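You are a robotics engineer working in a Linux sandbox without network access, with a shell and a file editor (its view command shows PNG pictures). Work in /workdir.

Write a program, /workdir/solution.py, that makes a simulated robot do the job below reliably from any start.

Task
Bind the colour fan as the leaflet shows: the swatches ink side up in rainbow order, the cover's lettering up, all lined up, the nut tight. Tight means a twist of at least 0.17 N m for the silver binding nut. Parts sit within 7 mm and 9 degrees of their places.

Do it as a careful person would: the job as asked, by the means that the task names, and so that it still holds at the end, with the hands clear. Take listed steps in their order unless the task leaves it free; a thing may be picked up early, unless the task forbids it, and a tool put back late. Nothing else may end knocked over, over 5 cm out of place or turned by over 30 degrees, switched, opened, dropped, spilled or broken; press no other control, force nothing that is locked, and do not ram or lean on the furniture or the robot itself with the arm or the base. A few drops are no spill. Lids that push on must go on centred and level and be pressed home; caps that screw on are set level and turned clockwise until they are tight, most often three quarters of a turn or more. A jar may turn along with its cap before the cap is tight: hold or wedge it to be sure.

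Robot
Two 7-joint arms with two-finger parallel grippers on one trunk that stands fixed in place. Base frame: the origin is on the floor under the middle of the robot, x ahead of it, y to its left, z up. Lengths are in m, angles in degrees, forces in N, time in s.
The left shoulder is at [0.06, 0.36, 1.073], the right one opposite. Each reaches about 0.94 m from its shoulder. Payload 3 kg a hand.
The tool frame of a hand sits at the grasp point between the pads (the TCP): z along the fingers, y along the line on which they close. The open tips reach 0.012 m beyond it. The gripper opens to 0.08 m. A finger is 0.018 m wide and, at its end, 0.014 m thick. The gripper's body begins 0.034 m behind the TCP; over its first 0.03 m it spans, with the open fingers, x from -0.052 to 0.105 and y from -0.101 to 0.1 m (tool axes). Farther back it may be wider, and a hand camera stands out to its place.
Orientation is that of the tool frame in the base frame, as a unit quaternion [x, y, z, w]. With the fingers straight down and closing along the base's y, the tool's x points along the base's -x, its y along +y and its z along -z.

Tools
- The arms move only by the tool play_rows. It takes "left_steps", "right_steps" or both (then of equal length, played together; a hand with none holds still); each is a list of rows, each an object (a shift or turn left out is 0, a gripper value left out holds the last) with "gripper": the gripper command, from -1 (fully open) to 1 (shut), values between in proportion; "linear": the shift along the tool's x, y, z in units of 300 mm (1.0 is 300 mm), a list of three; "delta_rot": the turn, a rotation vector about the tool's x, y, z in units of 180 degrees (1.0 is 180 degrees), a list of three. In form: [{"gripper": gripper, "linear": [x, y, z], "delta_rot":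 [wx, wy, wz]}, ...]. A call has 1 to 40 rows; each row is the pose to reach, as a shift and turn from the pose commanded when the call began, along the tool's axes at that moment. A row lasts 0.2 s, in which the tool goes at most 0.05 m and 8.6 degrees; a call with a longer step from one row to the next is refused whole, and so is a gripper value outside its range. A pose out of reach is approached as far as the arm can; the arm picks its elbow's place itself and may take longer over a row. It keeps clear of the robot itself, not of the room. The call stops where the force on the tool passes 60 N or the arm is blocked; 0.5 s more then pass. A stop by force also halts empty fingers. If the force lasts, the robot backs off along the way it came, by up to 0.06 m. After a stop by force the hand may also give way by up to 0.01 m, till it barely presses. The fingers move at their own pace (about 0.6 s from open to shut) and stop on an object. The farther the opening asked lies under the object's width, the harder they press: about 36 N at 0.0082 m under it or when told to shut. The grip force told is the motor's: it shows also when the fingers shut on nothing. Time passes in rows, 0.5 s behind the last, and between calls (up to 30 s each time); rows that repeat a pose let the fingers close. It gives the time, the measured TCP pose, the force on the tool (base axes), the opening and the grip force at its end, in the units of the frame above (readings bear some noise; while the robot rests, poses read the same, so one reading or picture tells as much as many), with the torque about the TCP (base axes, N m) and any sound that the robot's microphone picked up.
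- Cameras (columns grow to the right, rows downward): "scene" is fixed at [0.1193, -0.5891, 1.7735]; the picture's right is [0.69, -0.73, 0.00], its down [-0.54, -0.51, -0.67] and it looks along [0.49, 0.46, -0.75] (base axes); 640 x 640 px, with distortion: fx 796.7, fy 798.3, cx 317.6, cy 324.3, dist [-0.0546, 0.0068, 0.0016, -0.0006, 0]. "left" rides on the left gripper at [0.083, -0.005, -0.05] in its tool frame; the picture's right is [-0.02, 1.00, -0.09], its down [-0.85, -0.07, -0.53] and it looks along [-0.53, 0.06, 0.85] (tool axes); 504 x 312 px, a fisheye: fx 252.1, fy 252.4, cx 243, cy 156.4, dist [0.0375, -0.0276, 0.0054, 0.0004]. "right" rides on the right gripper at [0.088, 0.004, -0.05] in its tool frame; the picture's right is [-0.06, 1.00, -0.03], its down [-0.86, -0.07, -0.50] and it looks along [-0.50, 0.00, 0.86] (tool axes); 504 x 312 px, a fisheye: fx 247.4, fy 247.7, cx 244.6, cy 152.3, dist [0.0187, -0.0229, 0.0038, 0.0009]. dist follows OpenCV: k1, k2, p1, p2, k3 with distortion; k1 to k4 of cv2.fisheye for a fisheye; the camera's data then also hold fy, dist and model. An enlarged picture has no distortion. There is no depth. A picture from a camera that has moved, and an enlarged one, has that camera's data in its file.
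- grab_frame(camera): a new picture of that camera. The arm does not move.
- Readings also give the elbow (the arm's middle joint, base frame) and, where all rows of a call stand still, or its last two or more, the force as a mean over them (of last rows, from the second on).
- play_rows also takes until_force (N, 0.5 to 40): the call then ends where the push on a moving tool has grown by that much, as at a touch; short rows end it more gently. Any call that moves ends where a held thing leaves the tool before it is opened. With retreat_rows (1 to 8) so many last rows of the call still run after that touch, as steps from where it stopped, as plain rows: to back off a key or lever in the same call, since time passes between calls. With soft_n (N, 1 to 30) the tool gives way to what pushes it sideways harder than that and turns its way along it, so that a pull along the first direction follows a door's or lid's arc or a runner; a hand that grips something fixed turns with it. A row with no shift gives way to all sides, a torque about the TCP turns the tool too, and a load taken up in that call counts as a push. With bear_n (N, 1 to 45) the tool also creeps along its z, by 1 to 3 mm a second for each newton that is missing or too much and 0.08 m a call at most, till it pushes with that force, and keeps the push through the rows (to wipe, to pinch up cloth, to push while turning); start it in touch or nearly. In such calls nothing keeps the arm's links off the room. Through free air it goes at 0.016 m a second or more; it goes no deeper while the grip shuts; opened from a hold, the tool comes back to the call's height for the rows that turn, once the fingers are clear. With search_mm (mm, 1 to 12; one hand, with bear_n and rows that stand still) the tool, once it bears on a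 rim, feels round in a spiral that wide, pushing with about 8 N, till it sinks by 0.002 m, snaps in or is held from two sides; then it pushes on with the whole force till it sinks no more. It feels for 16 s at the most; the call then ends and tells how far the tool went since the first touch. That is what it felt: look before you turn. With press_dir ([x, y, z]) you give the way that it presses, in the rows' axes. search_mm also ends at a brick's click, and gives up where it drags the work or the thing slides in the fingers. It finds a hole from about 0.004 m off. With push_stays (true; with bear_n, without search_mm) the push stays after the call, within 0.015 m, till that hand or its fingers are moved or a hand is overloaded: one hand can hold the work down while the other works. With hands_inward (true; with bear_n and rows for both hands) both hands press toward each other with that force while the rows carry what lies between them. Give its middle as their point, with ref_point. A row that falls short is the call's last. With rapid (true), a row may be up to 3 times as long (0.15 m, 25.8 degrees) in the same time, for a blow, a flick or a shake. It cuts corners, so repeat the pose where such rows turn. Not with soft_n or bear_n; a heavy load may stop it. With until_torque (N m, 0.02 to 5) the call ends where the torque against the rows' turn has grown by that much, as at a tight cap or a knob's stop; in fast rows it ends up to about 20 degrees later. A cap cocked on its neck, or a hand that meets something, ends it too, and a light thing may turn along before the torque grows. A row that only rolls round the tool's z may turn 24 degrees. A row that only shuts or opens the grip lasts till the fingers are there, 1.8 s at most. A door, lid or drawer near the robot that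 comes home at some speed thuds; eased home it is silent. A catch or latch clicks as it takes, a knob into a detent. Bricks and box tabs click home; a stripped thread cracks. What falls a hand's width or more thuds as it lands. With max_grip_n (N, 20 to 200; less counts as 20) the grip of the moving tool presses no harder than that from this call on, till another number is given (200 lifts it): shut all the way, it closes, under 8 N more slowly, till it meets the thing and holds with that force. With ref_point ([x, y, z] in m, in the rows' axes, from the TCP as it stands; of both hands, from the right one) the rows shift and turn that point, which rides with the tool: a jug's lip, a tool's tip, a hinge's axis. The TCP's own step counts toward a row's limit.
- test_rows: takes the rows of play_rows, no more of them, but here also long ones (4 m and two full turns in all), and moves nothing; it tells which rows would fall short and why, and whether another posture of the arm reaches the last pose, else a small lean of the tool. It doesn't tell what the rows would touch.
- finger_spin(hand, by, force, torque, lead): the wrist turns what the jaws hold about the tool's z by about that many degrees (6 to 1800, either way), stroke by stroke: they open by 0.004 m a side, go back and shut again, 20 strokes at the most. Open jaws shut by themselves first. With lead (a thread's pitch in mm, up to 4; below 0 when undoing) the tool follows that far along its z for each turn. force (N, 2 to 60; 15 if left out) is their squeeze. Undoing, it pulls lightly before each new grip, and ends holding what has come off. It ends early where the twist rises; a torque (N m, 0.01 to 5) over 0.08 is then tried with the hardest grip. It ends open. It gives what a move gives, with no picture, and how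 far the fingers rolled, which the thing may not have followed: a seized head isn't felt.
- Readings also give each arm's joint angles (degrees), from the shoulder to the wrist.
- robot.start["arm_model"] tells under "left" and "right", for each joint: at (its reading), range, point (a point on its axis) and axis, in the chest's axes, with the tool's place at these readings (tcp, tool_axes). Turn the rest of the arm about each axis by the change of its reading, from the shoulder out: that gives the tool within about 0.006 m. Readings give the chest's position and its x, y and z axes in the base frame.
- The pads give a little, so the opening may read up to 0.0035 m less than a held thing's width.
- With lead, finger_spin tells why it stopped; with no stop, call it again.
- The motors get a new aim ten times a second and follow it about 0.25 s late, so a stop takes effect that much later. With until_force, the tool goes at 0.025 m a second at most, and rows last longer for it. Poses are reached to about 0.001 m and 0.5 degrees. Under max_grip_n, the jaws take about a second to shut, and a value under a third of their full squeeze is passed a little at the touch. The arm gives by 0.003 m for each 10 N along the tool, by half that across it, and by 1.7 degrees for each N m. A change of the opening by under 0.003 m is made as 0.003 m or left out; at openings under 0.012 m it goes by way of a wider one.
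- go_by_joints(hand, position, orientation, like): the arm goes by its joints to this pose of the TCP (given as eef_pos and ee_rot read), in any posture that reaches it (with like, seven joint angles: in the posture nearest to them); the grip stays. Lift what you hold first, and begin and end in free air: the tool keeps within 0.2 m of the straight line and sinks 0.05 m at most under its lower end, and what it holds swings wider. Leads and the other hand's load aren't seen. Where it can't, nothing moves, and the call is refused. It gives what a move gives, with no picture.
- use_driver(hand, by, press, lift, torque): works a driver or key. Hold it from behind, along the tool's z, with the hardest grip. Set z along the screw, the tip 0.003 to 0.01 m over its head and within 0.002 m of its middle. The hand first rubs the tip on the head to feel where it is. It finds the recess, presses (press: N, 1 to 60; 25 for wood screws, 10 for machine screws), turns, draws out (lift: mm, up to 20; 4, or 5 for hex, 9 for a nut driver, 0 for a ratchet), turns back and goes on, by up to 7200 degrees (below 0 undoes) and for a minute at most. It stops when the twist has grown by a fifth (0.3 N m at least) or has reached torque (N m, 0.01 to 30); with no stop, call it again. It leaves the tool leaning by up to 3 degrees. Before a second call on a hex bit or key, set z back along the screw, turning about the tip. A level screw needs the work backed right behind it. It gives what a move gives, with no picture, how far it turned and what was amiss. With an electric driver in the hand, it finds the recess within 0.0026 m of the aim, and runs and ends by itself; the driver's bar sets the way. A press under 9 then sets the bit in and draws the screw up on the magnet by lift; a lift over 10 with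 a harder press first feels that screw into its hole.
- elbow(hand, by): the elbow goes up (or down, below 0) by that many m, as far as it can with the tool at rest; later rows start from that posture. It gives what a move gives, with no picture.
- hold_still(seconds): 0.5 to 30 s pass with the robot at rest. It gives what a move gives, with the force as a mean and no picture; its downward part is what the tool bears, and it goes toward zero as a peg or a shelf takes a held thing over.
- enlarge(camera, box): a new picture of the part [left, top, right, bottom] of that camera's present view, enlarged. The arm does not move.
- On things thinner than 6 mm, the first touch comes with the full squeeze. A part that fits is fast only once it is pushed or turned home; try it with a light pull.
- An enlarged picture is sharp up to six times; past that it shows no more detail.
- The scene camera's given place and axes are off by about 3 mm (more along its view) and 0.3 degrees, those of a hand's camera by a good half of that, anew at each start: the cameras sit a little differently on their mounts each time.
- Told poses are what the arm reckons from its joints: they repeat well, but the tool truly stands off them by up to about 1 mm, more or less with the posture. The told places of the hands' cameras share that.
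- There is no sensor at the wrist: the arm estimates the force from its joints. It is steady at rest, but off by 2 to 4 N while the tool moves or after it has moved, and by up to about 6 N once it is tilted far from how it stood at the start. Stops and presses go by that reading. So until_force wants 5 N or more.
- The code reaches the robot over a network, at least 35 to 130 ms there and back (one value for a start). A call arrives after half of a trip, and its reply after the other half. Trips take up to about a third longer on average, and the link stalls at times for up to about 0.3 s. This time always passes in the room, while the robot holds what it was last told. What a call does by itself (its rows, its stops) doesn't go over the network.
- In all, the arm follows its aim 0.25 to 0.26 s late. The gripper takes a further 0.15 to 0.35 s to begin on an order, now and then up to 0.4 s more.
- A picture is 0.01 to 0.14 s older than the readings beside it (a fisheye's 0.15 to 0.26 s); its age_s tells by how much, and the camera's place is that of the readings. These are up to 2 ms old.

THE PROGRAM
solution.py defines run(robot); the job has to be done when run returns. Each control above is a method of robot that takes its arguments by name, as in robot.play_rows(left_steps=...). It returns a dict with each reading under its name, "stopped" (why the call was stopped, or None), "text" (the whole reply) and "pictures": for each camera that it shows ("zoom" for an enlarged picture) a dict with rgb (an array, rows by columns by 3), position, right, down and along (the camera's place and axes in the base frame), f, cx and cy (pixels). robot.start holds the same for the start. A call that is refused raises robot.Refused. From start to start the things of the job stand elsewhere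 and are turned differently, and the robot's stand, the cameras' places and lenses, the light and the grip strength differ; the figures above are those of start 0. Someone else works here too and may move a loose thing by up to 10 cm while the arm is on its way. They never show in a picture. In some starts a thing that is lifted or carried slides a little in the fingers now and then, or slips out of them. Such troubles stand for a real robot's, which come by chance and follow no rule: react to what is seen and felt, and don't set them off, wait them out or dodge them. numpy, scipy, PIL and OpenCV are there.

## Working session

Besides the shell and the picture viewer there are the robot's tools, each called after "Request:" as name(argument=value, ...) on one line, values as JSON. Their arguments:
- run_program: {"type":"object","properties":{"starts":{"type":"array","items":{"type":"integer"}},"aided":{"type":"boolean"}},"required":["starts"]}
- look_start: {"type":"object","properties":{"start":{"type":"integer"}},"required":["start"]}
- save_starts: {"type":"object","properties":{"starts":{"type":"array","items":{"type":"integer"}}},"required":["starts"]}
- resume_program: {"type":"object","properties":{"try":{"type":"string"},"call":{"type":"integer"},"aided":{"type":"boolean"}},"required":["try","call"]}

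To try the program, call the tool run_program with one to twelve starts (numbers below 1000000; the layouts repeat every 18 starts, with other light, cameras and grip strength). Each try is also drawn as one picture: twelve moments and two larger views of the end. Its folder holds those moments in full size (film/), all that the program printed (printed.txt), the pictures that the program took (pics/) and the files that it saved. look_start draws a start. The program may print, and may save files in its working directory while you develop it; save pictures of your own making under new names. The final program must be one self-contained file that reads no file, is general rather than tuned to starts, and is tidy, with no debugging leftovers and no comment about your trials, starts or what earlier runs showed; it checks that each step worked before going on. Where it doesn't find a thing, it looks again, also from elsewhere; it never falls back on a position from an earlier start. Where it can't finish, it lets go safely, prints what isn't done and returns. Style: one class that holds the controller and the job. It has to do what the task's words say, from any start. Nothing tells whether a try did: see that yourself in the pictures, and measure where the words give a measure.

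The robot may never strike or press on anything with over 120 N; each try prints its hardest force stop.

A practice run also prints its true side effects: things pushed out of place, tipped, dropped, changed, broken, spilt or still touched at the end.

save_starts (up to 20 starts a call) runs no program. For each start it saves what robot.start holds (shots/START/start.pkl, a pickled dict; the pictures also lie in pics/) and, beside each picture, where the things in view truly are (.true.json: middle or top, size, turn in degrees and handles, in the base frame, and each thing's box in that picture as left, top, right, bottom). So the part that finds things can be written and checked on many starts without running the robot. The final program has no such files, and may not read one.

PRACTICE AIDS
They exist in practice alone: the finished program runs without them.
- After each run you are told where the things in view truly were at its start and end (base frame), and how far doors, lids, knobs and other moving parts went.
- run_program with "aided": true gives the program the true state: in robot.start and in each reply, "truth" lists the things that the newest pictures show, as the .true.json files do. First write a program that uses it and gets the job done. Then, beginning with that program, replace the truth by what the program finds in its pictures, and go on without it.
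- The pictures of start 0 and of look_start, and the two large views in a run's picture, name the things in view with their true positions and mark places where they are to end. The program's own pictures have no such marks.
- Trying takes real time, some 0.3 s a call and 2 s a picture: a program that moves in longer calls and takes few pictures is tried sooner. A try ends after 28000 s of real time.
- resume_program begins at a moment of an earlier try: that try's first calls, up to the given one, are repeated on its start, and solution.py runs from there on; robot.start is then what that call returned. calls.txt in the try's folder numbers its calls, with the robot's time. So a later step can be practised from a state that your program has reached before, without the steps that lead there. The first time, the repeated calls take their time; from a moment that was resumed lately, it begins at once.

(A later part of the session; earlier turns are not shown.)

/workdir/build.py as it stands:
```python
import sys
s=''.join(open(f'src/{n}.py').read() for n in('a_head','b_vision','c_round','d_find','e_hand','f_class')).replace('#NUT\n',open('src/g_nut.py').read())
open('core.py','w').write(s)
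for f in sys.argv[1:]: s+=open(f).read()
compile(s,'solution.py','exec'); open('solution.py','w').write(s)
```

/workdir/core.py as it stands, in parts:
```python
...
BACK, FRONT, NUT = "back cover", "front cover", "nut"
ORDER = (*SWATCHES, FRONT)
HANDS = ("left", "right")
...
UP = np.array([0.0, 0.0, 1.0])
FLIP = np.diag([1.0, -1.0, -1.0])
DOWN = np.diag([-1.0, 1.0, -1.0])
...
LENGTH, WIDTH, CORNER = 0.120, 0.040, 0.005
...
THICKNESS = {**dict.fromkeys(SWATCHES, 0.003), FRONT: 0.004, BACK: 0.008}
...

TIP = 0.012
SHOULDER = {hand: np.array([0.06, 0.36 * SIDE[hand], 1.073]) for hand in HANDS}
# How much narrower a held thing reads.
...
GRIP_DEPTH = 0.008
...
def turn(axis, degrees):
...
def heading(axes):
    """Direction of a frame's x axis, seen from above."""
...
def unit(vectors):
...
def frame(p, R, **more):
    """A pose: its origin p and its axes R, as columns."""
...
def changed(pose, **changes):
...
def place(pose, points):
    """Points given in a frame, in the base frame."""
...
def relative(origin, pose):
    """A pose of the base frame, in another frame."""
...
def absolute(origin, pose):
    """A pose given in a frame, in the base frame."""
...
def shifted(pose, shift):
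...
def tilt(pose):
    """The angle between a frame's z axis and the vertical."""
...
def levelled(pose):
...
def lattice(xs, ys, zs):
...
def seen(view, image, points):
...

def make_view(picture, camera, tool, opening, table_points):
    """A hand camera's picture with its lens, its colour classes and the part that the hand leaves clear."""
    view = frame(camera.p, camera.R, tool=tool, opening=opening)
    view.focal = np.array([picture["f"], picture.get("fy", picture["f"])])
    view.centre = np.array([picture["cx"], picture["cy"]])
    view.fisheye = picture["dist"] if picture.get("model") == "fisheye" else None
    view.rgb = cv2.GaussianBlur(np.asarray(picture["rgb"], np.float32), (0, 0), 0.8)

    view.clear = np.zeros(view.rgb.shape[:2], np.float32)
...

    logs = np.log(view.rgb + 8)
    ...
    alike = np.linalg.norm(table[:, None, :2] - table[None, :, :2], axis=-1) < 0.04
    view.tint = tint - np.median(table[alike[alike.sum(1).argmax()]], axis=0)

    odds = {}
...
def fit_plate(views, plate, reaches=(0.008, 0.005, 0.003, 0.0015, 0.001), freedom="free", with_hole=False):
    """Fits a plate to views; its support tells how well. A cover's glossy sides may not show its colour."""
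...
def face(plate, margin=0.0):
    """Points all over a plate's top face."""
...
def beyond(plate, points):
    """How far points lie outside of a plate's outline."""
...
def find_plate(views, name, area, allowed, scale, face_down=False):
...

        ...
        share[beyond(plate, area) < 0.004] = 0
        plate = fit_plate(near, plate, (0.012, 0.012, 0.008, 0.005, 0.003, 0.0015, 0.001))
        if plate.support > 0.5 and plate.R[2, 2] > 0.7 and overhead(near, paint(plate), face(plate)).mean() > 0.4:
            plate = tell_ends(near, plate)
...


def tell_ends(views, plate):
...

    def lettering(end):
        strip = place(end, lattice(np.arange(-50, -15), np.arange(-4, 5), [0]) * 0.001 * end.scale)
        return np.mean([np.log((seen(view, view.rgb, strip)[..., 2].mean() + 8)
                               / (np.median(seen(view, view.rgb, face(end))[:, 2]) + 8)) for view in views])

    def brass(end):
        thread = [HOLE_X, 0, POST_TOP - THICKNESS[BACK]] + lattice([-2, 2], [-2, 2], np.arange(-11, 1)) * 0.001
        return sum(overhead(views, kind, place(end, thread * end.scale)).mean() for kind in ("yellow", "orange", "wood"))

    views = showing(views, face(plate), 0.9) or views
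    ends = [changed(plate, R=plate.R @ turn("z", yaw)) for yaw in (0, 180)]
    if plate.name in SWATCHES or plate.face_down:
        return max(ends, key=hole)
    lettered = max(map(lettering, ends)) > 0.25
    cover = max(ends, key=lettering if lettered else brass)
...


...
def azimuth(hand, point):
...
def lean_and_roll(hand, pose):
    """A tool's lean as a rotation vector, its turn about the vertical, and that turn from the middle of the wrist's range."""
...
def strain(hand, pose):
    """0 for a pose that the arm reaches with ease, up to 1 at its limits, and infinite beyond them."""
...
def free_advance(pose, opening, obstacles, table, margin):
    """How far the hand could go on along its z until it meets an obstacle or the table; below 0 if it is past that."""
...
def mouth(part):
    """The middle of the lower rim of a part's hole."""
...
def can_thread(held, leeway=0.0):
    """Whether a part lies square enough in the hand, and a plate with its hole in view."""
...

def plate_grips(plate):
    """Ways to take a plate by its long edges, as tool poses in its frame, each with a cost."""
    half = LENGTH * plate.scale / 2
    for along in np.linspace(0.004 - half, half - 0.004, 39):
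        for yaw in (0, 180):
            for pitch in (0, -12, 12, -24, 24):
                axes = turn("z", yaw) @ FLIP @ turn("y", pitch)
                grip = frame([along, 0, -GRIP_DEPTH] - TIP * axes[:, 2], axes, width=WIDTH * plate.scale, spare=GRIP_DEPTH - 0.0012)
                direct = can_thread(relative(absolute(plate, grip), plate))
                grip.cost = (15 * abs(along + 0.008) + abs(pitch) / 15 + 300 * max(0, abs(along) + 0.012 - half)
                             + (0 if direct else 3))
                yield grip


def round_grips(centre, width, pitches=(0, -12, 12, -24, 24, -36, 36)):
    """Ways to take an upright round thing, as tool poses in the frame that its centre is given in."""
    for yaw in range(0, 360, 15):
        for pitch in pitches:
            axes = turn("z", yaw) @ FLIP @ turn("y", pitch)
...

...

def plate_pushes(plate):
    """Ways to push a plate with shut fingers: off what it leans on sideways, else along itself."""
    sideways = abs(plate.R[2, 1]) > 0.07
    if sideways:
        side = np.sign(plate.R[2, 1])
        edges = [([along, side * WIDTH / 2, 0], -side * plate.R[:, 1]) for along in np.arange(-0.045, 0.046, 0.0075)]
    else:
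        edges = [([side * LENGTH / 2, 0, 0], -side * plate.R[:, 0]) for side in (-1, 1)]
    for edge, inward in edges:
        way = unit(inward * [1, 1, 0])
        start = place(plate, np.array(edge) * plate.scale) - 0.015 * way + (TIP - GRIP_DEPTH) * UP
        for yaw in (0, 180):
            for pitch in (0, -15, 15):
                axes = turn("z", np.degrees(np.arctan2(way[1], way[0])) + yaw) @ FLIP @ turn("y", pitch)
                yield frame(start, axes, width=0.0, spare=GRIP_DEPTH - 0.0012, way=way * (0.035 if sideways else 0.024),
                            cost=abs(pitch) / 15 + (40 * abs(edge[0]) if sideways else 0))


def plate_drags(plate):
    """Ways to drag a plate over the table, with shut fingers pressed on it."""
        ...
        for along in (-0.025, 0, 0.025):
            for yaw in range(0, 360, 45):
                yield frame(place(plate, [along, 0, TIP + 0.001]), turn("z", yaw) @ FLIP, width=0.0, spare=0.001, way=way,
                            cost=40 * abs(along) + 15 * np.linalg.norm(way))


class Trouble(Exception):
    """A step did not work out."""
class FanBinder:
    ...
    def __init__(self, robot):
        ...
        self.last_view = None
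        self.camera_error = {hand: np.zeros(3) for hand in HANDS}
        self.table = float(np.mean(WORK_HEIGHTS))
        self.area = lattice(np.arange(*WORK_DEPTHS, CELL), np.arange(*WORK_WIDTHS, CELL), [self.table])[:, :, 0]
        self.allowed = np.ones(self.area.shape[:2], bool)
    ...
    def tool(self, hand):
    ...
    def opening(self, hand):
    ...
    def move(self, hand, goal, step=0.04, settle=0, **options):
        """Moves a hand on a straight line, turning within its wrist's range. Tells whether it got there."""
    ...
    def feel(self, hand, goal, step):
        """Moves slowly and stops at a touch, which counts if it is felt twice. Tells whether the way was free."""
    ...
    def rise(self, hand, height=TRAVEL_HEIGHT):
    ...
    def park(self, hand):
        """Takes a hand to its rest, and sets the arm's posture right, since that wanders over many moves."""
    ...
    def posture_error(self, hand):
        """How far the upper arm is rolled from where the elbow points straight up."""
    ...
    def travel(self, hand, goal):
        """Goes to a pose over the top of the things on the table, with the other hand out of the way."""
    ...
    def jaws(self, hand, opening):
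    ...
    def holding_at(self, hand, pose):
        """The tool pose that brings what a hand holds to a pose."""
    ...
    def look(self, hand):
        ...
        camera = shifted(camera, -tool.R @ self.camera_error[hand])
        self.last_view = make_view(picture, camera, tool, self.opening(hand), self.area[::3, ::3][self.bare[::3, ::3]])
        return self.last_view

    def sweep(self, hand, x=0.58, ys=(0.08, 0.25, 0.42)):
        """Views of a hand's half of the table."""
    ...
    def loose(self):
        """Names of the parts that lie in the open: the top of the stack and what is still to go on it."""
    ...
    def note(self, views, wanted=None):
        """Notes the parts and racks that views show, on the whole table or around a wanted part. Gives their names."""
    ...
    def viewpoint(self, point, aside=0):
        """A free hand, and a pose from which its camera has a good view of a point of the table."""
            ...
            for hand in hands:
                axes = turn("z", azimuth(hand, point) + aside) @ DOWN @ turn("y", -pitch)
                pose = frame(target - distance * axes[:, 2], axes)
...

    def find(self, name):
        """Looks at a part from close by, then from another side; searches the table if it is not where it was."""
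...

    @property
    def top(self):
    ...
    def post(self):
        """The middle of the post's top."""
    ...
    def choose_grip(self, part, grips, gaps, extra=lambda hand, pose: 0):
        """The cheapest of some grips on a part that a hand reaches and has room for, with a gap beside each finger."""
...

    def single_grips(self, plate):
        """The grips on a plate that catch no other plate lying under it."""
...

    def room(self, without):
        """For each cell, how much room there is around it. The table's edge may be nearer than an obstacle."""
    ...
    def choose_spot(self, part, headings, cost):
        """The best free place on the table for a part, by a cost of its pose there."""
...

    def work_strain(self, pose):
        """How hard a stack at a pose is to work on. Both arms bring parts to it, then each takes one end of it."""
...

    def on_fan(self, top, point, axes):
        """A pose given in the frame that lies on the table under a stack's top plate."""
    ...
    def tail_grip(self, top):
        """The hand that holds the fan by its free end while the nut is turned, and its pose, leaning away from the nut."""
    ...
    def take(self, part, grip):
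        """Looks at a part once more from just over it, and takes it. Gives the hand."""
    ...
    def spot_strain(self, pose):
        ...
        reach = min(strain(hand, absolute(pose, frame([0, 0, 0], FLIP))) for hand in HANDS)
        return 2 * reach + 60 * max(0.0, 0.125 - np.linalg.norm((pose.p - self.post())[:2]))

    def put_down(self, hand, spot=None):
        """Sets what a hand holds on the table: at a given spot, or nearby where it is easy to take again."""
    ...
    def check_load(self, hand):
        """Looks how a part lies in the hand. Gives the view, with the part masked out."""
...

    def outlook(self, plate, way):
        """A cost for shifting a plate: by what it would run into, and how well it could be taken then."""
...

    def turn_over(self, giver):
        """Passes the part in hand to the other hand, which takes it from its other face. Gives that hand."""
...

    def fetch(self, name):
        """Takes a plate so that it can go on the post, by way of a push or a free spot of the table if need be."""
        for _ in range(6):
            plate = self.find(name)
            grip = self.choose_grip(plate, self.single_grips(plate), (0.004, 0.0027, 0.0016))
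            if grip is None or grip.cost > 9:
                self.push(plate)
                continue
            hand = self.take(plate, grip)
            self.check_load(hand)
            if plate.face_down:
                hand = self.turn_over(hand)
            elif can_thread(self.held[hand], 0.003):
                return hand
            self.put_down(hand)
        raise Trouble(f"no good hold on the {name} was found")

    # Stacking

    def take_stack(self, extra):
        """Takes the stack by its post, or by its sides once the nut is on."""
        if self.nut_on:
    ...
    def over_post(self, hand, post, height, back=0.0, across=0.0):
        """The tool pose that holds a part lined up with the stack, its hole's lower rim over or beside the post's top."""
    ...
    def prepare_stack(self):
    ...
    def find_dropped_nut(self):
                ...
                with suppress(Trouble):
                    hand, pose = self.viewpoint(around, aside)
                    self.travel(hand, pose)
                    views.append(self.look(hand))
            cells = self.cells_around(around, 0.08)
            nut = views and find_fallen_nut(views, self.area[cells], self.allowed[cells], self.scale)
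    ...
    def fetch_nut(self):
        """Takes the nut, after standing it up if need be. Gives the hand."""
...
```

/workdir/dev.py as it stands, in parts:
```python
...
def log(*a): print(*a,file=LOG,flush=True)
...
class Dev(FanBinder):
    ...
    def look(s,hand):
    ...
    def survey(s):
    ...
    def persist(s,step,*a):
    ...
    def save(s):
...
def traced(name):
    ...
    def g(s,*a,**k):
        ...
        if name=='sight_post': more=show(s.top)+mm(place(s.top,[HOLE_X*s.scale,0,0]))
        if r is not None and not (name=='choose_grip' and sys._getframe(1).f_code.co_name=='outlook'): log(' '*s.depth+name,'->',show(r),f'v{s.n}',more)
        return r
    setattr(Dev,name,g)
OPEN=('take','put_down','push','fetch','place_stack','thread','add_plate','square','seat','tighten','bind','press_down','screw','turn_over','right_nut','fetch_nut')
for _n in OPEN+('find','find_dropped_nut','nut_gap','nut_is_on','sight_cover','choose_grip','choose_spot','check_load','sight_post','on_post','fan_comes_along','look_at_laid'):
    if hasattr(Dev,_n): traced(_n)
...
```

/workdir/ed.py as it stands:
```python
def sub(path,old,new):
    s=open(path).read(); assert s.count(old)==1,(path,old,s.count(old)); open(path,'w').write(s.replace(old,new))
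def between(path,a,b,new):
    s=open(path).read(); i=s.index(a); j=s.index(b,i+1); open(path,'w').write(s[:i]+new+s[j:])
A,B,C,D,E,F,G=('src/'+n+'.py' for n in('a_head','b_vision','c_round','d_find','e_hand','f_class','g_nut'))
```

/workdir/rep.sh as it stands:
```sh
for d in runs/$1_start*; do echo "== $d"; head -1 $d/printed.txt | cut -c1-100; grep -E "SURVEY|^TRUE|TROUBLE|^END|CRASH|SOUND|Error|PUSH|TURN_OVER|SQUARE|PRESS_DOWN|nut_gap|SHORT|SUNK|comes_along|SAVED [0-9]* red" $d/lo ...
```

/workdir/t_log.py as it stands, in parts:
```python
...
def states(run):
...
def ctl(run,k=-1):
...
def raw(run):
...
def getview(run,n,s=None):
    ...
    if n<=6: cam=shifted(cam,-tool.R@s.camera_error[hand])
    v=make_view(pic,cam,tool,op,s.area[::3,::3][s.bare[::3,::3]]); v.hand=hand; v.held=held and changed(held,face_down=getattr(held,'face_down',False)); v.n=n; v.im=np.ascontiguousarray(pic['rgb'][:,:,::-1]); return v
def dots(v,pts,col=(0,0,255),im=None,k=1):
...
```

```bash
cd /workdir && cat > /tmp/a.py <<'E'
import sys; sys.path.insert(0,'/workdir')
from t_log import *
import t_log,functools,glob
t_log.raw=functools.lru_cache(2)(raw)
for d in sorted(glob.glob('runs/046_*'))[1::2]:
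    run=d[5:]; s=ctl(run,0); T={'left':[],'right':[]}
    for n in list(t_log.raw(run))[:100]:
        v=getview(run,n,s); l=np.log(v.rgb[5,5]+8); T[v.hand].append([n,*(np.array([l[0]-l[1],l[2]-l[1],l.mean()])-v.tint[5,5])])
    for h,t in T.items():
        t=np.array(t); ref=np.median(t[:3,1:],0); e=np.linalg.norm(t[:,1:3]-ref[:2],axis=1)
        print(run,h,ref.round(2),np.percentile(e,[50,90]).round(3),np.sort(e)[-3:].round(2),np.percentile(t[:,3]-ref[2],[0,50,100]).round(2))
E
python3 /tmp/a.py
```

```text
046_start133 left [-0.   -0.13  4.7 ] [0.006 0.01 ] [0.01 0.01 0.01] [-0.14  0.05  0.16]
046_start133 right [-0.03 -0.11  4.77] [0.006 0.008] [0.01 0.01 0.01] [-0.43 -0.08  0.09]
046_start135 left [-0.1  -0.22  5.04] [0.005 0.008] [0.01 0.01 0.01] [-0.27 -0.01  0.11]
046_start135 right [-0.07 -0.23  5.01] [0.006 0.007] [0.01 0.01 0.01] [-0.21 -0.04  0.14]
046_start137 left [-0.02 -0.1   4.86] [0.002 0.004] [0.01 0.01 0.01] [-0.27 -0.12  0.07]
046_start137 right [-0.02 -0.1   5.04] [0.006 0.007] [0.01 0.01 0.01] [-0.29 -0.11  0.01]
046_start139 left [-0.06 -0.15  4.82] [0.008 0.014] [0.02 0.02 0.02] [-0.25 -0.08  0.14]
046_start139 right [-0.1  -0.12  4.99] [0.006 0.008] [0.01 0.01 0.01] [-0.24 -0.1   0.06]
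046_start141 left [-0.1  -0.07  4.96] [0.004 0.007] [0.01 0.01 0.01] [-0.64 -0.08  0.1 ]
046_start141 right [-0.05 -0.13  5.02] [0.004 0.012] [0.01 0.01 0.56] [-0.69 -0.1   0.05]
046_start50 left [ 0.03 -0.16  4.95] [0.006 0.014] [0.02 0.03 0.03] [-0.24 -0.05  0.06]
046_start50 right [ 0.04 -0.15  4.96] [0.012 0.014] [0.01 0.02 0.03] [-0.23 -0.05  0.07]
```

```bash
cd /workdir && python3 - <<'E'
from ed import *
sub(B,'def make_view(picture, camera, tool, opening, table_points):','def make_view(picture, camera, tool, opening, table_points, table_tints):')
sub(B,'''    view.tint = tint - np.median(table[alike[alike.sum(1).argmax()]], axis=0)
''','''    view.table = np.median(table[alike[alike.sum(1).argmax()]], axis=0)
    usual = np.median(table_tints, axis=0) if len(table_tints) > 2 else view.table
    view.tint = tint - (view.table if np.linalg.norm((view.table - usual)[:2]) < 0.06 else usual)
''')
sub(D,'''        plate = fit_plate(near, plate, (0.012, 0.012, 0.008, 0.005, 0.003, 0.0015, 0.001))
''','''        reaches = (0.012, 0.012, 0.008, 0.005, 0.003, 0.0015, 0.001)
        plate = fit_plate(near, plate, reaches)
        if plate.support < 0.85:
            wider = fit_plate(near, plate, (0.03, 0.03, 0.02, *reaches))
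            plate = wider if wider.support > plate.support + 0.08 else plate
''')
between(D,'    def lettering(end):','    def brass(end):','''    def lettering(end):
        strip = place(end, lattice(np.arange(-50, -15, 0.5), np.arange(-4, 5), [0])[:, :, 0] * 0.001 * end.scale)
        scores = []
        for view in views:
            rgb = seen(view, view.rgb, strip) + 8
            lighter = np.log(rgb[..., 2].mean() / (np.median(seen(view, view.rgb, face(end))[:, 2]) + 8))
            strokes = np.log(rgb[..., 1])
            scores.append(min(lighter, 0.35) + 4 * np.median(np.abs(strokes - cv2.blur(strokes, (1, 15)))))
        return np.mean(scores)

''')
sub(D,'max(map(lettering, ends)) > 0.25','max(map(lettering, ends)) > 0.33')

between(E,'def plate_grips(plate):','def round_grips(','''def plate_grips(plate):
    """Ways to take a plate by its long edges, as tool poses in its frame, each with a cost."""
    half, roll = LENGTH * plate.scale / 2, np.degrees(np.arcsin(plate.R[2, 1]))
    at_lower_edge = frame(-abs(plate.R[2, 1]) * WIDTH / 2 * plate.R[2], turn("x", -roll))
    for yaw in (0, 180):
        for pitch in (0, -12, 12, -24, 24):
            axes = turn("z", yaw) @ FLIP @ turn("y", pitch)
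            for along in np.linspace(0.004 - half, half - 0.004, 39):
                grip = frame([along, 0, -GRIP_DEPTH] - TIP * axes[:, 2], axes, width=WIDTH * plate.scale, spare=GRIP_DEPTH - 0.0012)
                direct = can_thread(relative(absolute(plate, grip), plate))
                grip.cost = (15 * abs(along + 0.008) + abs(pitch) / 15 + 300 * max(0, abs(along) + 0.012 - half)
                             + (0 if direct else 3))
                yield grip
                if 3 < abs(roll) < 18:
                    yield changed(absolute(at_lower_edge, grip), cost=grip.cost + abs(roll) / 3)


''')
between(E,'def plate_pushes(plate):','def plate_drags(','''def plate_pushes(plate):
    """Ways to push a plate with shut fingers: along itself, or off what it leans on sideways."""
    edges = [([side * LENGTH / 2, 0, 0], -side * plate.R[:, 0], length) for side in (-1, 1) for length in (0.024, 0.05, 0.08)]
    if abs(plate.R[2, 1]) > 0.07:
        side = np.sign(plate.R[2, 1])
        edges += [([along, side * WIDTH / 2, 0], -side * plate.R[:, 1], 0.035) for along in np.arange(-0.045, 0.046, 0.0075)]
    for edge, inward, length in edges:
        way = unit(inward * [1, 1, 0])
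        start = place(plate, np.array(edge) * plate.scale) - 0.015 * way + (TIP - GRIP_DEPTH) * UP
        for yaw in (0, 180):
            for pitch in (0, -15, 15):
                axes = turn("z", np.degrees(np.arctan2(way[1], way[0])) + yaw) @ FLIP @ turn("y", pitch)
                yield frame(start, axes, width=0.0, spare=GRIP_DEPTH - 0.0012, way=way * length,
                            cost=abs(pitch) / 15 + 30 * (length - 0.024) + (40 * abs(edge[0]) if edge[1] else 0))


''')

sub(F,'''        self.camera_error = {hand: np.zeros(3) for hand in HANDS}
''','''        self.camera_error = {hand: np.zeros(3) for hand in HANDS}
        self.table_tints = {hand: [] for hand in HANDS}
''')
sub(F,'''        self.last_view = make_view(picture, camera, tool, self.opening(hand), self.area[::3, ::3][self.bare[::3, ::3]])
''','''        bare = self.area[::3, ::3][self.bare[::3, ::3]]
        self.last_view = make_view(picture, camera, tool, self.opening(hand), bare, self.table_tints[hand])
        self.table_tints[hand].append(self.last_view.table)
''')
sub(F,'''axes = turn("z", azimuth(hand, point) + aside) @ DOWN @ turn("y", -pitch)''','''axes = turn("z", azimuth(hand, point)) @ turn("y", -pitch) @ turn("z", aside) @ DOWN''')
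between(F,'    def find(self, name):','    @property','''    def look_at(self, point, aside):
        hand, pose = self.viewpoint(point, aside)
        if self.posture_error(hand) > 45:
            self.park(hand)
        self.travel(hand, pose)
        return self.look(hand)

    def find(self, name):
        """Looks at a part from close by, from several sides if in doubt; searches the table if it is not where it was."""
        for search in (None, (0.58, (0.08, 0.25, 0.42)), (0.5, (0.0, 0.17, 0.34, 0.55))):
            if search:
                self.note([view for hand in HANDS if not self.held[hand] for view in self.sweep(hand, *search)])
            doubtful = []
            for aside in (0, 40, -80, 90) if name in self.parts else ():
                expected = self.parts[name].p
                found = name in self.note([self.look_at(expected, aside)], name)
                part = self.parts[name]
                if found and np.linalg.norm((part.p - expected)[:2]) < 0.04:
                    if part.support > (0.25 if name == NUT else 0.8):
                        return part
                    if part.support > 0.6:
                        doubtful.append(part)
            if doubtful:
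                self.parts[name] = max(doubtful, key=lambda part: part.support)
                return self.parts[name]
        raise Trouble(f"the {name} was not found")

''')
between(F,'    def single_grips(','    def room(','''    def plate_grip(self, plate, gaps=(0.004, 0.0027, 0.0016), extra=lambda hand, pose: 0):
        """The best grip on a plate that catches no other plate lying under it, or None."""
        def single(grip):
            pose = absolute(plate, grip)
            x, _, z = ((others - pose.p) @ pose.R).T
            return not np.any((np.abs(x) < 0.011) & (z < TIP + 0.002))

        others = [face(self.parts[name]) for name in self.loose() if name in self.parts and name not in (plate.name, NUT)]
        others = np.concatenate([np.zeros((0, 3)), *others])
        others = others[beyond(plate, others) < -0.003]
        return self.choose_grip(plate, filter(single, plate_grips(plate)), gaps, extra)

    def from_edge(self, point):
        """How far a point lies behind the table's front edge."""
        return point[0] - self.area[self.bare & (np.abs(self.area[..., 1] - point[1]) < 0.03), 0].min(initial=point[0])

''')
between(F,'    def work_strain(','    def on_fan(','''    def feed_strain(self, hand, pose):
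        """How hard it is for an arm to bring parts to a stack at a pose."""
        points = [(0.045, 0, 0.055)] + [(-0.01, -0.04, 0.055), (-0.01, 0.04, 0.055)] * (not self.nut_on)
        return max(strain(hand, self.on_fan(pose, point, FLIP)) for point in points)

    def work_strain(self, pose):
        """How hard a stack at a pose is to work on. Both arms bring parts to it, then each takes one end of it."""
        holder, hold = self.tail_grip(pose)
        feeding = max(self.feed_strain(hand, pose) for hand in HANDS if hand != holder or not self.nut_on)
        crosswise = np.degrees(np.arcsin(min(1.0, abs(pose.R[1, 0]))))
        return max(strain(holder, hold), feeding, (70 - crosswise) / 20)

''')
between(F,'    def outlook(','    def turn_over(','''    def prospect(self, plate):
        """How hard a plate would be to take at a pose, or on the table under it if nothing holds it up there."""
        flat = levelled(changed(plate, p=[*plate.p[:2], self.table + THICKNESS[plate.name] * self.scale]))
        grip = self.plate_grip(flat if beyond(flat, self.obstacles(plate.name)).min() > -0.003 else plate, (0.003,))
        return min(12, grip.cost) if grip else 12

    def outlook(self, plate, way):
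        """A cost for shifting a plate: by what it would run into, and how well it could be taken then."""
        moved, obstacles = shifted(plate, way), self.obstacles(plate.name)
        start, *swept = (beyond(levelled(shifted(plate, part * way)), obstacles) for part in (0, 0.3, 0.6, 1))
        blocked = np.any((np.min(swept, axis=0) < -0.001) & (start > 0) & (obstacles[:, 2] > plate.p[2]))
        if self.from_edge(moved.p) < min(self.from_edge(plate.p), 0.13 if blocked else 0.05):
            return np.inf
        return self.prospect(moved) + 6 * blocked

    def choose_push(self, plate):
        """The best way to drag a plate that lies flat on the table, or to push one that does not; else None."""
        flat = face(plate)[:, 2].max() < self.table + 0.006
        pushes, outlook = [], {}
        for push in (plate_drags if flat else plate_pushes)(plate):
            if tuple(push.way) not in outlook:
                outlook[tuple(push.way)] = self.outlook(plate, push.way)
            pushes.append(changed(relative(plate, push), cost=push.cost + outlook[tuple(push.way)], on_top=flat))
        return self.choose_grip(plate, pushes, (0.003, 0.001))

    def push(self, plate, push):
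        hand, start = push.hand, absolute(plate, push)
        self.failed_grips.append(start)
        self.jaws(hand, 0.0)
        self.travel(hand, shifted(start, 0.025 * UP))
        if push.on_top:
            self.feel(hand, shifted(start, -0.005 * UP), 0.002)
            self.move(hand, shifted(self.aim[hand], push.way), 0.004, bear_n=6)
        else:
            if not self.feel(hand, start, 0.002):
                self.move(hand, shifted(self.aim[hand], 0.001 * UP))
            self.move(hand, shifted(self.aim[hand], push.way + 0.006 * unit(push.way)), 0.003, until_force=8)
            self.move(hand, shifted(self.aim[hand], 0.002 * UP - 0.003 * unit(push.way)))
        self.rise(hand)

    def clearing_cost(self, plate, name):
        """A cost for carrying off a plate's neighbour: by how well that can be taken, and then the plate."""
        neighbour = self.parts.pop(name)
        cost = 4 + self.prospect(plate)
        self.parts[name] = neighbour
        if name == NUT or name in self.stacked:
            return cost + 1 + 4 * (name in self.stacked and beyond(neighbour, plate.p) < 0)
        grip = self.plate_grip(neighbour)
        return cost + grip.cost / 2 if grip else np.inf

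    def clear_away(self, plate, name):
        """Carries a plate's neighbour to a free spot."""
        def stack_cost(pose):
            apart = np.linalg.norm(mouth(pose) - plate.p)
            return min(3.0, self.work_strain(pose)) + strain(hand, self.holding_at(hand, pose)) + 60 * max(0.0, HAND_SPAN - apart)

        if name == NUT:
            self.put_down(self.fetch_nut())
        elif name in self.stacked:
            headings = heading(self.find(name).R) + np.array([0, -15, 15])
            hand = self.take_stack()
            self.put_down(hand, self.choose_spot(self.top, headings, stack_cost))
            self.find(name)
        else:
            neighbour = self.find(name)
            grip = self.plate_grip(neighbour)
            if grip:
                self.put_down(self.take(neighbour, grip))

    def make_room(self, plate, limit):
        """Shifts a plate or carries off what is in the way of it, if that costs less than a limit. Tells whether it did."""
        near = [name for name in self.loose() if name != plate.name and name in self.parts
                and np.linalg.norm(self.parts[name].p - plate.p) < 0.14]
        clearing, name = min(((self.clearing_cost(plate, name), name) for name in near), default=(np.inf, None))
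        push = self.choose_push(plate)
        if push and push.cost < min(limit, clearing):
            self.push(plate, push)
        elif clearing < limit:
            self.clear_away(plate, name)
        else:
            return False
        self.failed_grips = [failed for failed in self.failed_grips if not failed.width]
        return True

''')
between(F,'    def fetch(self, name):','    # Stacking','''    def fetch(self, name):
        """Takes a plate so that it can go on the post, by way of making room or of a free spot of the table if need be."""
        for _ in range(8):
            plate = self.find(name)
            grip = self.plate_grip(plate, extra=lambda hand, pose: 4 * (self.feed_strain(hand, self.top) > 1))
            hardness = grip.cost + 2 * sum(failed.width > 0 for failed in self.failed_grips) if grip else np.inf
            if hardness > 8 and self.make_room(plate, hardness):
                continue
            if grip is None:
                raise Trouble(f"the fingers cannot get at the {name}")
            hand = self.take(plate, grip)
            self.check_load(hand)
            if plate.face_down:
                hand = self.turn_over(hand)
            elif can_thread(self.held[hand], 0.003) and self.feed_strain(hand, self.top) <= 1:
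                return hand
            self.put_down(hand)
            self.prepare_stack()
        raise Trouble(f"no good hold on the {name} was found")

''')
sub(F,'def take_stack(self, extra):','def take_stack(self, extra=lambda hand, pose: 0):')
sub(F,'60 * max(0.0, 0.125 - np','60 * max(0.0, HAND_SPAN - np')
sub(A,'''TIP = 0.012
''','''# How far the fingertips reach beyond the grasp point, and how far aside of it the hand needs room.
TIP, HAND_SPAN = 0.012, 0.125
''')
sub(G,'''                    hand, pose = self.viewpoint(around, aside)
                    self.travel(hand, pose)
                    views.append(self.look(hand))
''','''                    views.append(self.look_at(around, aside))
''')
sub('t_log.py','s.area[::3,::3][s.bare[::3,::3]])','s.area[::3,::3][s.bare[::3,::3]],getattr(s,"table_tints",{hand:[]})[hand])')
sub('dev.py',"not (name=='choose_grip' and sys._getframe(1).f_code.co_name=='outlook')","not (name=='choose_grip' and sys._getframe(2).f_code.co_name in('prospect','clearing_cost'))")
sub('dev.py',"'right_nut','fetch_nut')","'right_nut','fetch_nut','clear_away')")
sub('dev.py',"'look_at_laid'):","'look_at_laid','clearing_cost'):")
E
sed -i 's/|PUSH|/|PUSH|CLEAR_AWAY|/' rep.sh
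python3 build.py && cat > /tmp/a.py <<'E'
import sys,time; sys.path.insert(0,'/workdir')
from t_log import *
def sh(g): return g and (np.round(g.p*1e3),round(tilt(g)),round(g.cost,1),g.hand,np.round(getattr(g,'way',0)*1e3))
for run,top,n,name in (('046_start141','yellow',91,'orange'),('046_start142','blue',33,'teal'),('046_start50','orange',81,'red'),('046_start137',BACK,10,'purple'),('046_start137','blue',34,'teal'),('039_start69','red',85,FRONT),('046_start139',FRONT,87,FRONT)):
    k=[i for i,x in enumerate(states(run)) if x['stacked'][-1]==top][1 if top==BACK else 0]; s=ctl(run,k); s.handled.add(name)
    v=getview(run,n,s); s.parts[name].p=place(v.tool,[0,0,0.09]); print(run,s.note([v],name)); p=s.parts[name]; t=time.time()
    print('  ',np.round(p.p*1e3),round(tilt(p)),round(heading(p.R)),round(p.support,2))
    if name in s.stacked: continue
    print('   grip',sh(s.plate_grip(p)),'push',sh(s.choose_push(p)),[(m,round(s.clearing_cost(p,m),1)) for m in s.loose() if m!=name and np.linalg.norm(s.parts[m].p-p.p)<.14],round(time.time()-t,1))
E
python3 /tmp/a.py
```

```text
046_start141 ['yellow', 'orange', 'front cover']
   [713.  60. 757.] 32 95 0.88
   grip None push (array([-79.,  -2.,   3.]), 32, np.float64(6.6), 'right', array([-8., 80., -0.])) [('yellow', np.float64(7.4)), ('front cover', np.float64(18.9))] 0.7
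046_start142 ['teal', 'green']
   [806.  64. 759.] 11 -168 1.0
   grip (array([-47.,   0.,   3.]), 24, np.float64(9.7), 'left', np.float64(0.0)) push (array([77., -1.,  6.]), 11, np.float64(19.3), 'left', array([23.,  5.,  0.])) [('green', np.float64(13.2))] 1.1
046_start50 ['orange', 'red']
   [700.  30. 734.] 0 -116 0.99
   grip None push (array([ 0., -0., 13.]), 0, np.float64(4.6), 'left', array([35., 72.,  0.])) [('orange', np.float64(7.4)), ('front cover', np.float64(19.0))] 1.4
046_start137 ['purple', 'green', 'front cover']
   [731. -77. 762.] 11 -176 1.0
   grip (array([13.,  0.,  4.]), 0, np.float64(1.3), 'right', np.float64(0.0)) push (array([-80.,  -0.,   1.]), 4, np.float64(6.1), 'right', array([-80.,  -6.,  -0.])) [('green', np.float64(16.6)), ('orange', np.float64(16.5)), ('front cover', inf)] 1.0
046_start137 ['teal', 'red']
   [746. 182. 762.] 11 161 1.0
   grip (array([-19.,   0.,   4.]), 0, np.float64(1.2), 'left', np.float64(0.0)) push (array([79., -1.,  6.]), 11, np.float64(2.9), 'left', array([23., -8.,  0.])) [('yellow', np.float64(11.2)), ('red', np.float64(10.7)), ('nut', np.float64(11.2))] 0.5
039_start69 ['front cover']
   [793.  36. 759.] 12 177 0.87
   grip (array([47.,  0.,  4.]), 12, np.float64(5.6), 'left', np.float64(0.0)) push (array([79.,  0.,  1.]), 12, np.float64(8.9), 'left', array([24., -1., -0.])) [('red', np.float64(10.8)), ('nut', np.float64(10.8))] 0.4
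046_start139 ['front cover']
   [685.  10. 767.] 0 -109 0.97
```

```bash
cd /workdir && cat > /tmp/a.py <<'E'
import sys,time; sys.path.insert(0,'/workdir')
from t_log import *
run,top,n,name=('046_start142','blue',33,'teal')
k=[i for i,x in enumerate(states(run)) if x['stacked'][-1]==top][0]; s=ctl(run,k)
v=getview(run,n,s); s.note([v],name); p=s.parts[name]; print(p.R.round(3),s.table)
ob=s.obstacles(name)
for g in sorted(plate_grips(p),key=lambda g:g.cost)[:400:22]:
    P=absolute(p,g); print(round(g.cost,1),np.round(g.p*1e3),round(tilt(P)),round(heading(g.R)),[round(strain(h,P),1) for h in HANDS],round(1e3*free_advance(P,.047,ob,s.table,.003),1),round(1e3*free_advance(P,.047,ob[:0],s.table,.003),1))
E
python3 /tmp/a.py
```

```text
[[-0.97   0.222 -0.095]
 [-0.204 -0.964 -0.17 ]
 [-0.129 -0.146  0.981]] 0.7447
0.0 [-9.  0.  4.] 11 0 [inf, inf] -7.9 0.9
3.0 [-9.  0.  4.] 11 180 [inf, inf] -7.9 0.9
3.4 [-34.   0.   4.] 11 0 [inf, inf] -4.1 4.1
3.6 [34.  0.  4.] 11 0 [np.float64(0.5), inf] -13.3 -4.8
3.9 [-15.   0.   4.] 10 180 [inf, inf] -6.7 1.7
4.0 [-19.   0.   4.] 21 0 [np.float64(0.9), inf] -8.7 0.7
4.1 [10.  0.  4.] 10 180 [inf, inf] -10.0 -1.5
4.2 [-39.   0.   4.] 10 180 [inf, inf] -3.4 5.0
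4.4 [-44.   0.   4.] 21 0 [inf, inf] -4.3 4.1
4.5 [43.  0.  4.] 21 0 [0.0, np.float64(0.1)] -24.7 -7.8
4.7 [47.  0.  4.] 10 180 [inf, inf] -15.0 -6.3
4.8 [8. 0. 3.] 32 0 [0.0, np.float64(0.5)] -55.8 -9.1
4.9 [-33.   0.   3.] 18 180 [inf, inf] -7.2 2.0
5.0 [-50.   0.   4.] 21 0 [inf, inf] -4.2 5.0
5.1 [-48.   0.   3.] 18 180 [inf, inf] -9.8 4.1
5.2 [29.  0.  3.] 18 180 [inf, inf] -15.4 -6.4
5.4 [55.  0.  4.] 11 0 [np.float64(0.1), np.float64(0.6)] -16.6 -7.6
6.0 [-21.  -0.   1.] 7 180 [inf, inf] -14.4 5.0
6.2 [58.  0.  4.] 21 0 [0.0, 0.0] -21.5 -10.0
```

```bash
cd /workdir && python3 - <<'E'
from ed import *
sub(E,'for pitch in (0, -15, 15):','for pitch in (0, -15, 15, 30):')
sub(E,'''            for yaw in range(0, 360, 45):
                yield frame(place(plate, [along, 0, TIP + 0.001]), turn("z", yaw) @ FLIP, width=0.0, spare=0.001, way=way,
                            cost=40 * abs(along) + 15 * np.linalg.norm(way))''','''            for yaw in range(0, 360, 45):
                for pitch, height in ((0, TIP), (25, TIP + 0.003)):
                    yield frame(place(plate, [along, 0, height + 0.001]), turn("z", yaw) @ FLIP @ turn("y", pitch), width=0.0,
                                spare=0.001, way=way, cost=pitch / 15 + 40 * abs(along) + 15 * np.linalg.norm(way))''')
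E
cat > x_drop.py <<'E'

def run(robot):
    d=Dev(robot); Dev.t0=1e6; rng=np.random.default_rng(int(1e4*robot.start['pictures']['left']['f']))
    try:
        d.survey(); d.save(); d.persist(d.place_stack)
        def drop(name):
            d.prepare_stack(); h=d.fetch(name); a=d.aim[h]
            b=d.over_post(h,d.post(),0.012+0.02*rng.random(),0,np.copysign(0.042,d.top.R[0,1]))
            f=rng.choice([rng.uniform(0,.7),rng.uniform(.7,1.15)])
            goal=frame(a.p+f*(b.p-a.p),turn('z',lean_and_roll(h,a)[1]*(1-f)+f*lean_and_roll(h,b)[1])@DOWN)
            goal.p[2]=max(goal.p[2],d.table+0.07)
            if strain(h,goal)<1: d.travel(h,goal)
            L=d.held[h]; d.held[h]=None; d.jaws(h,L.width+0.008); t=d.tool(h); log('DROP',name,round(f,2))
            d.parts[name]=absolute(shifted(t,(d.table+0.012-t.p[2])*UP),L); d.rise(h)
        for name in ORDER:
            Dev.troubles=-3
            d.persist(drop,name)
            if d.persist(d.add_plate,name): log('GAVE UP',name); break
    except Exception: log('CRASH',traceback.format_exc())
    log('END',d.reading['clock'],d.stacked)
E
python3 build.py && python3 build.py dev.py x_drop.py
```

```text
(no output)
```

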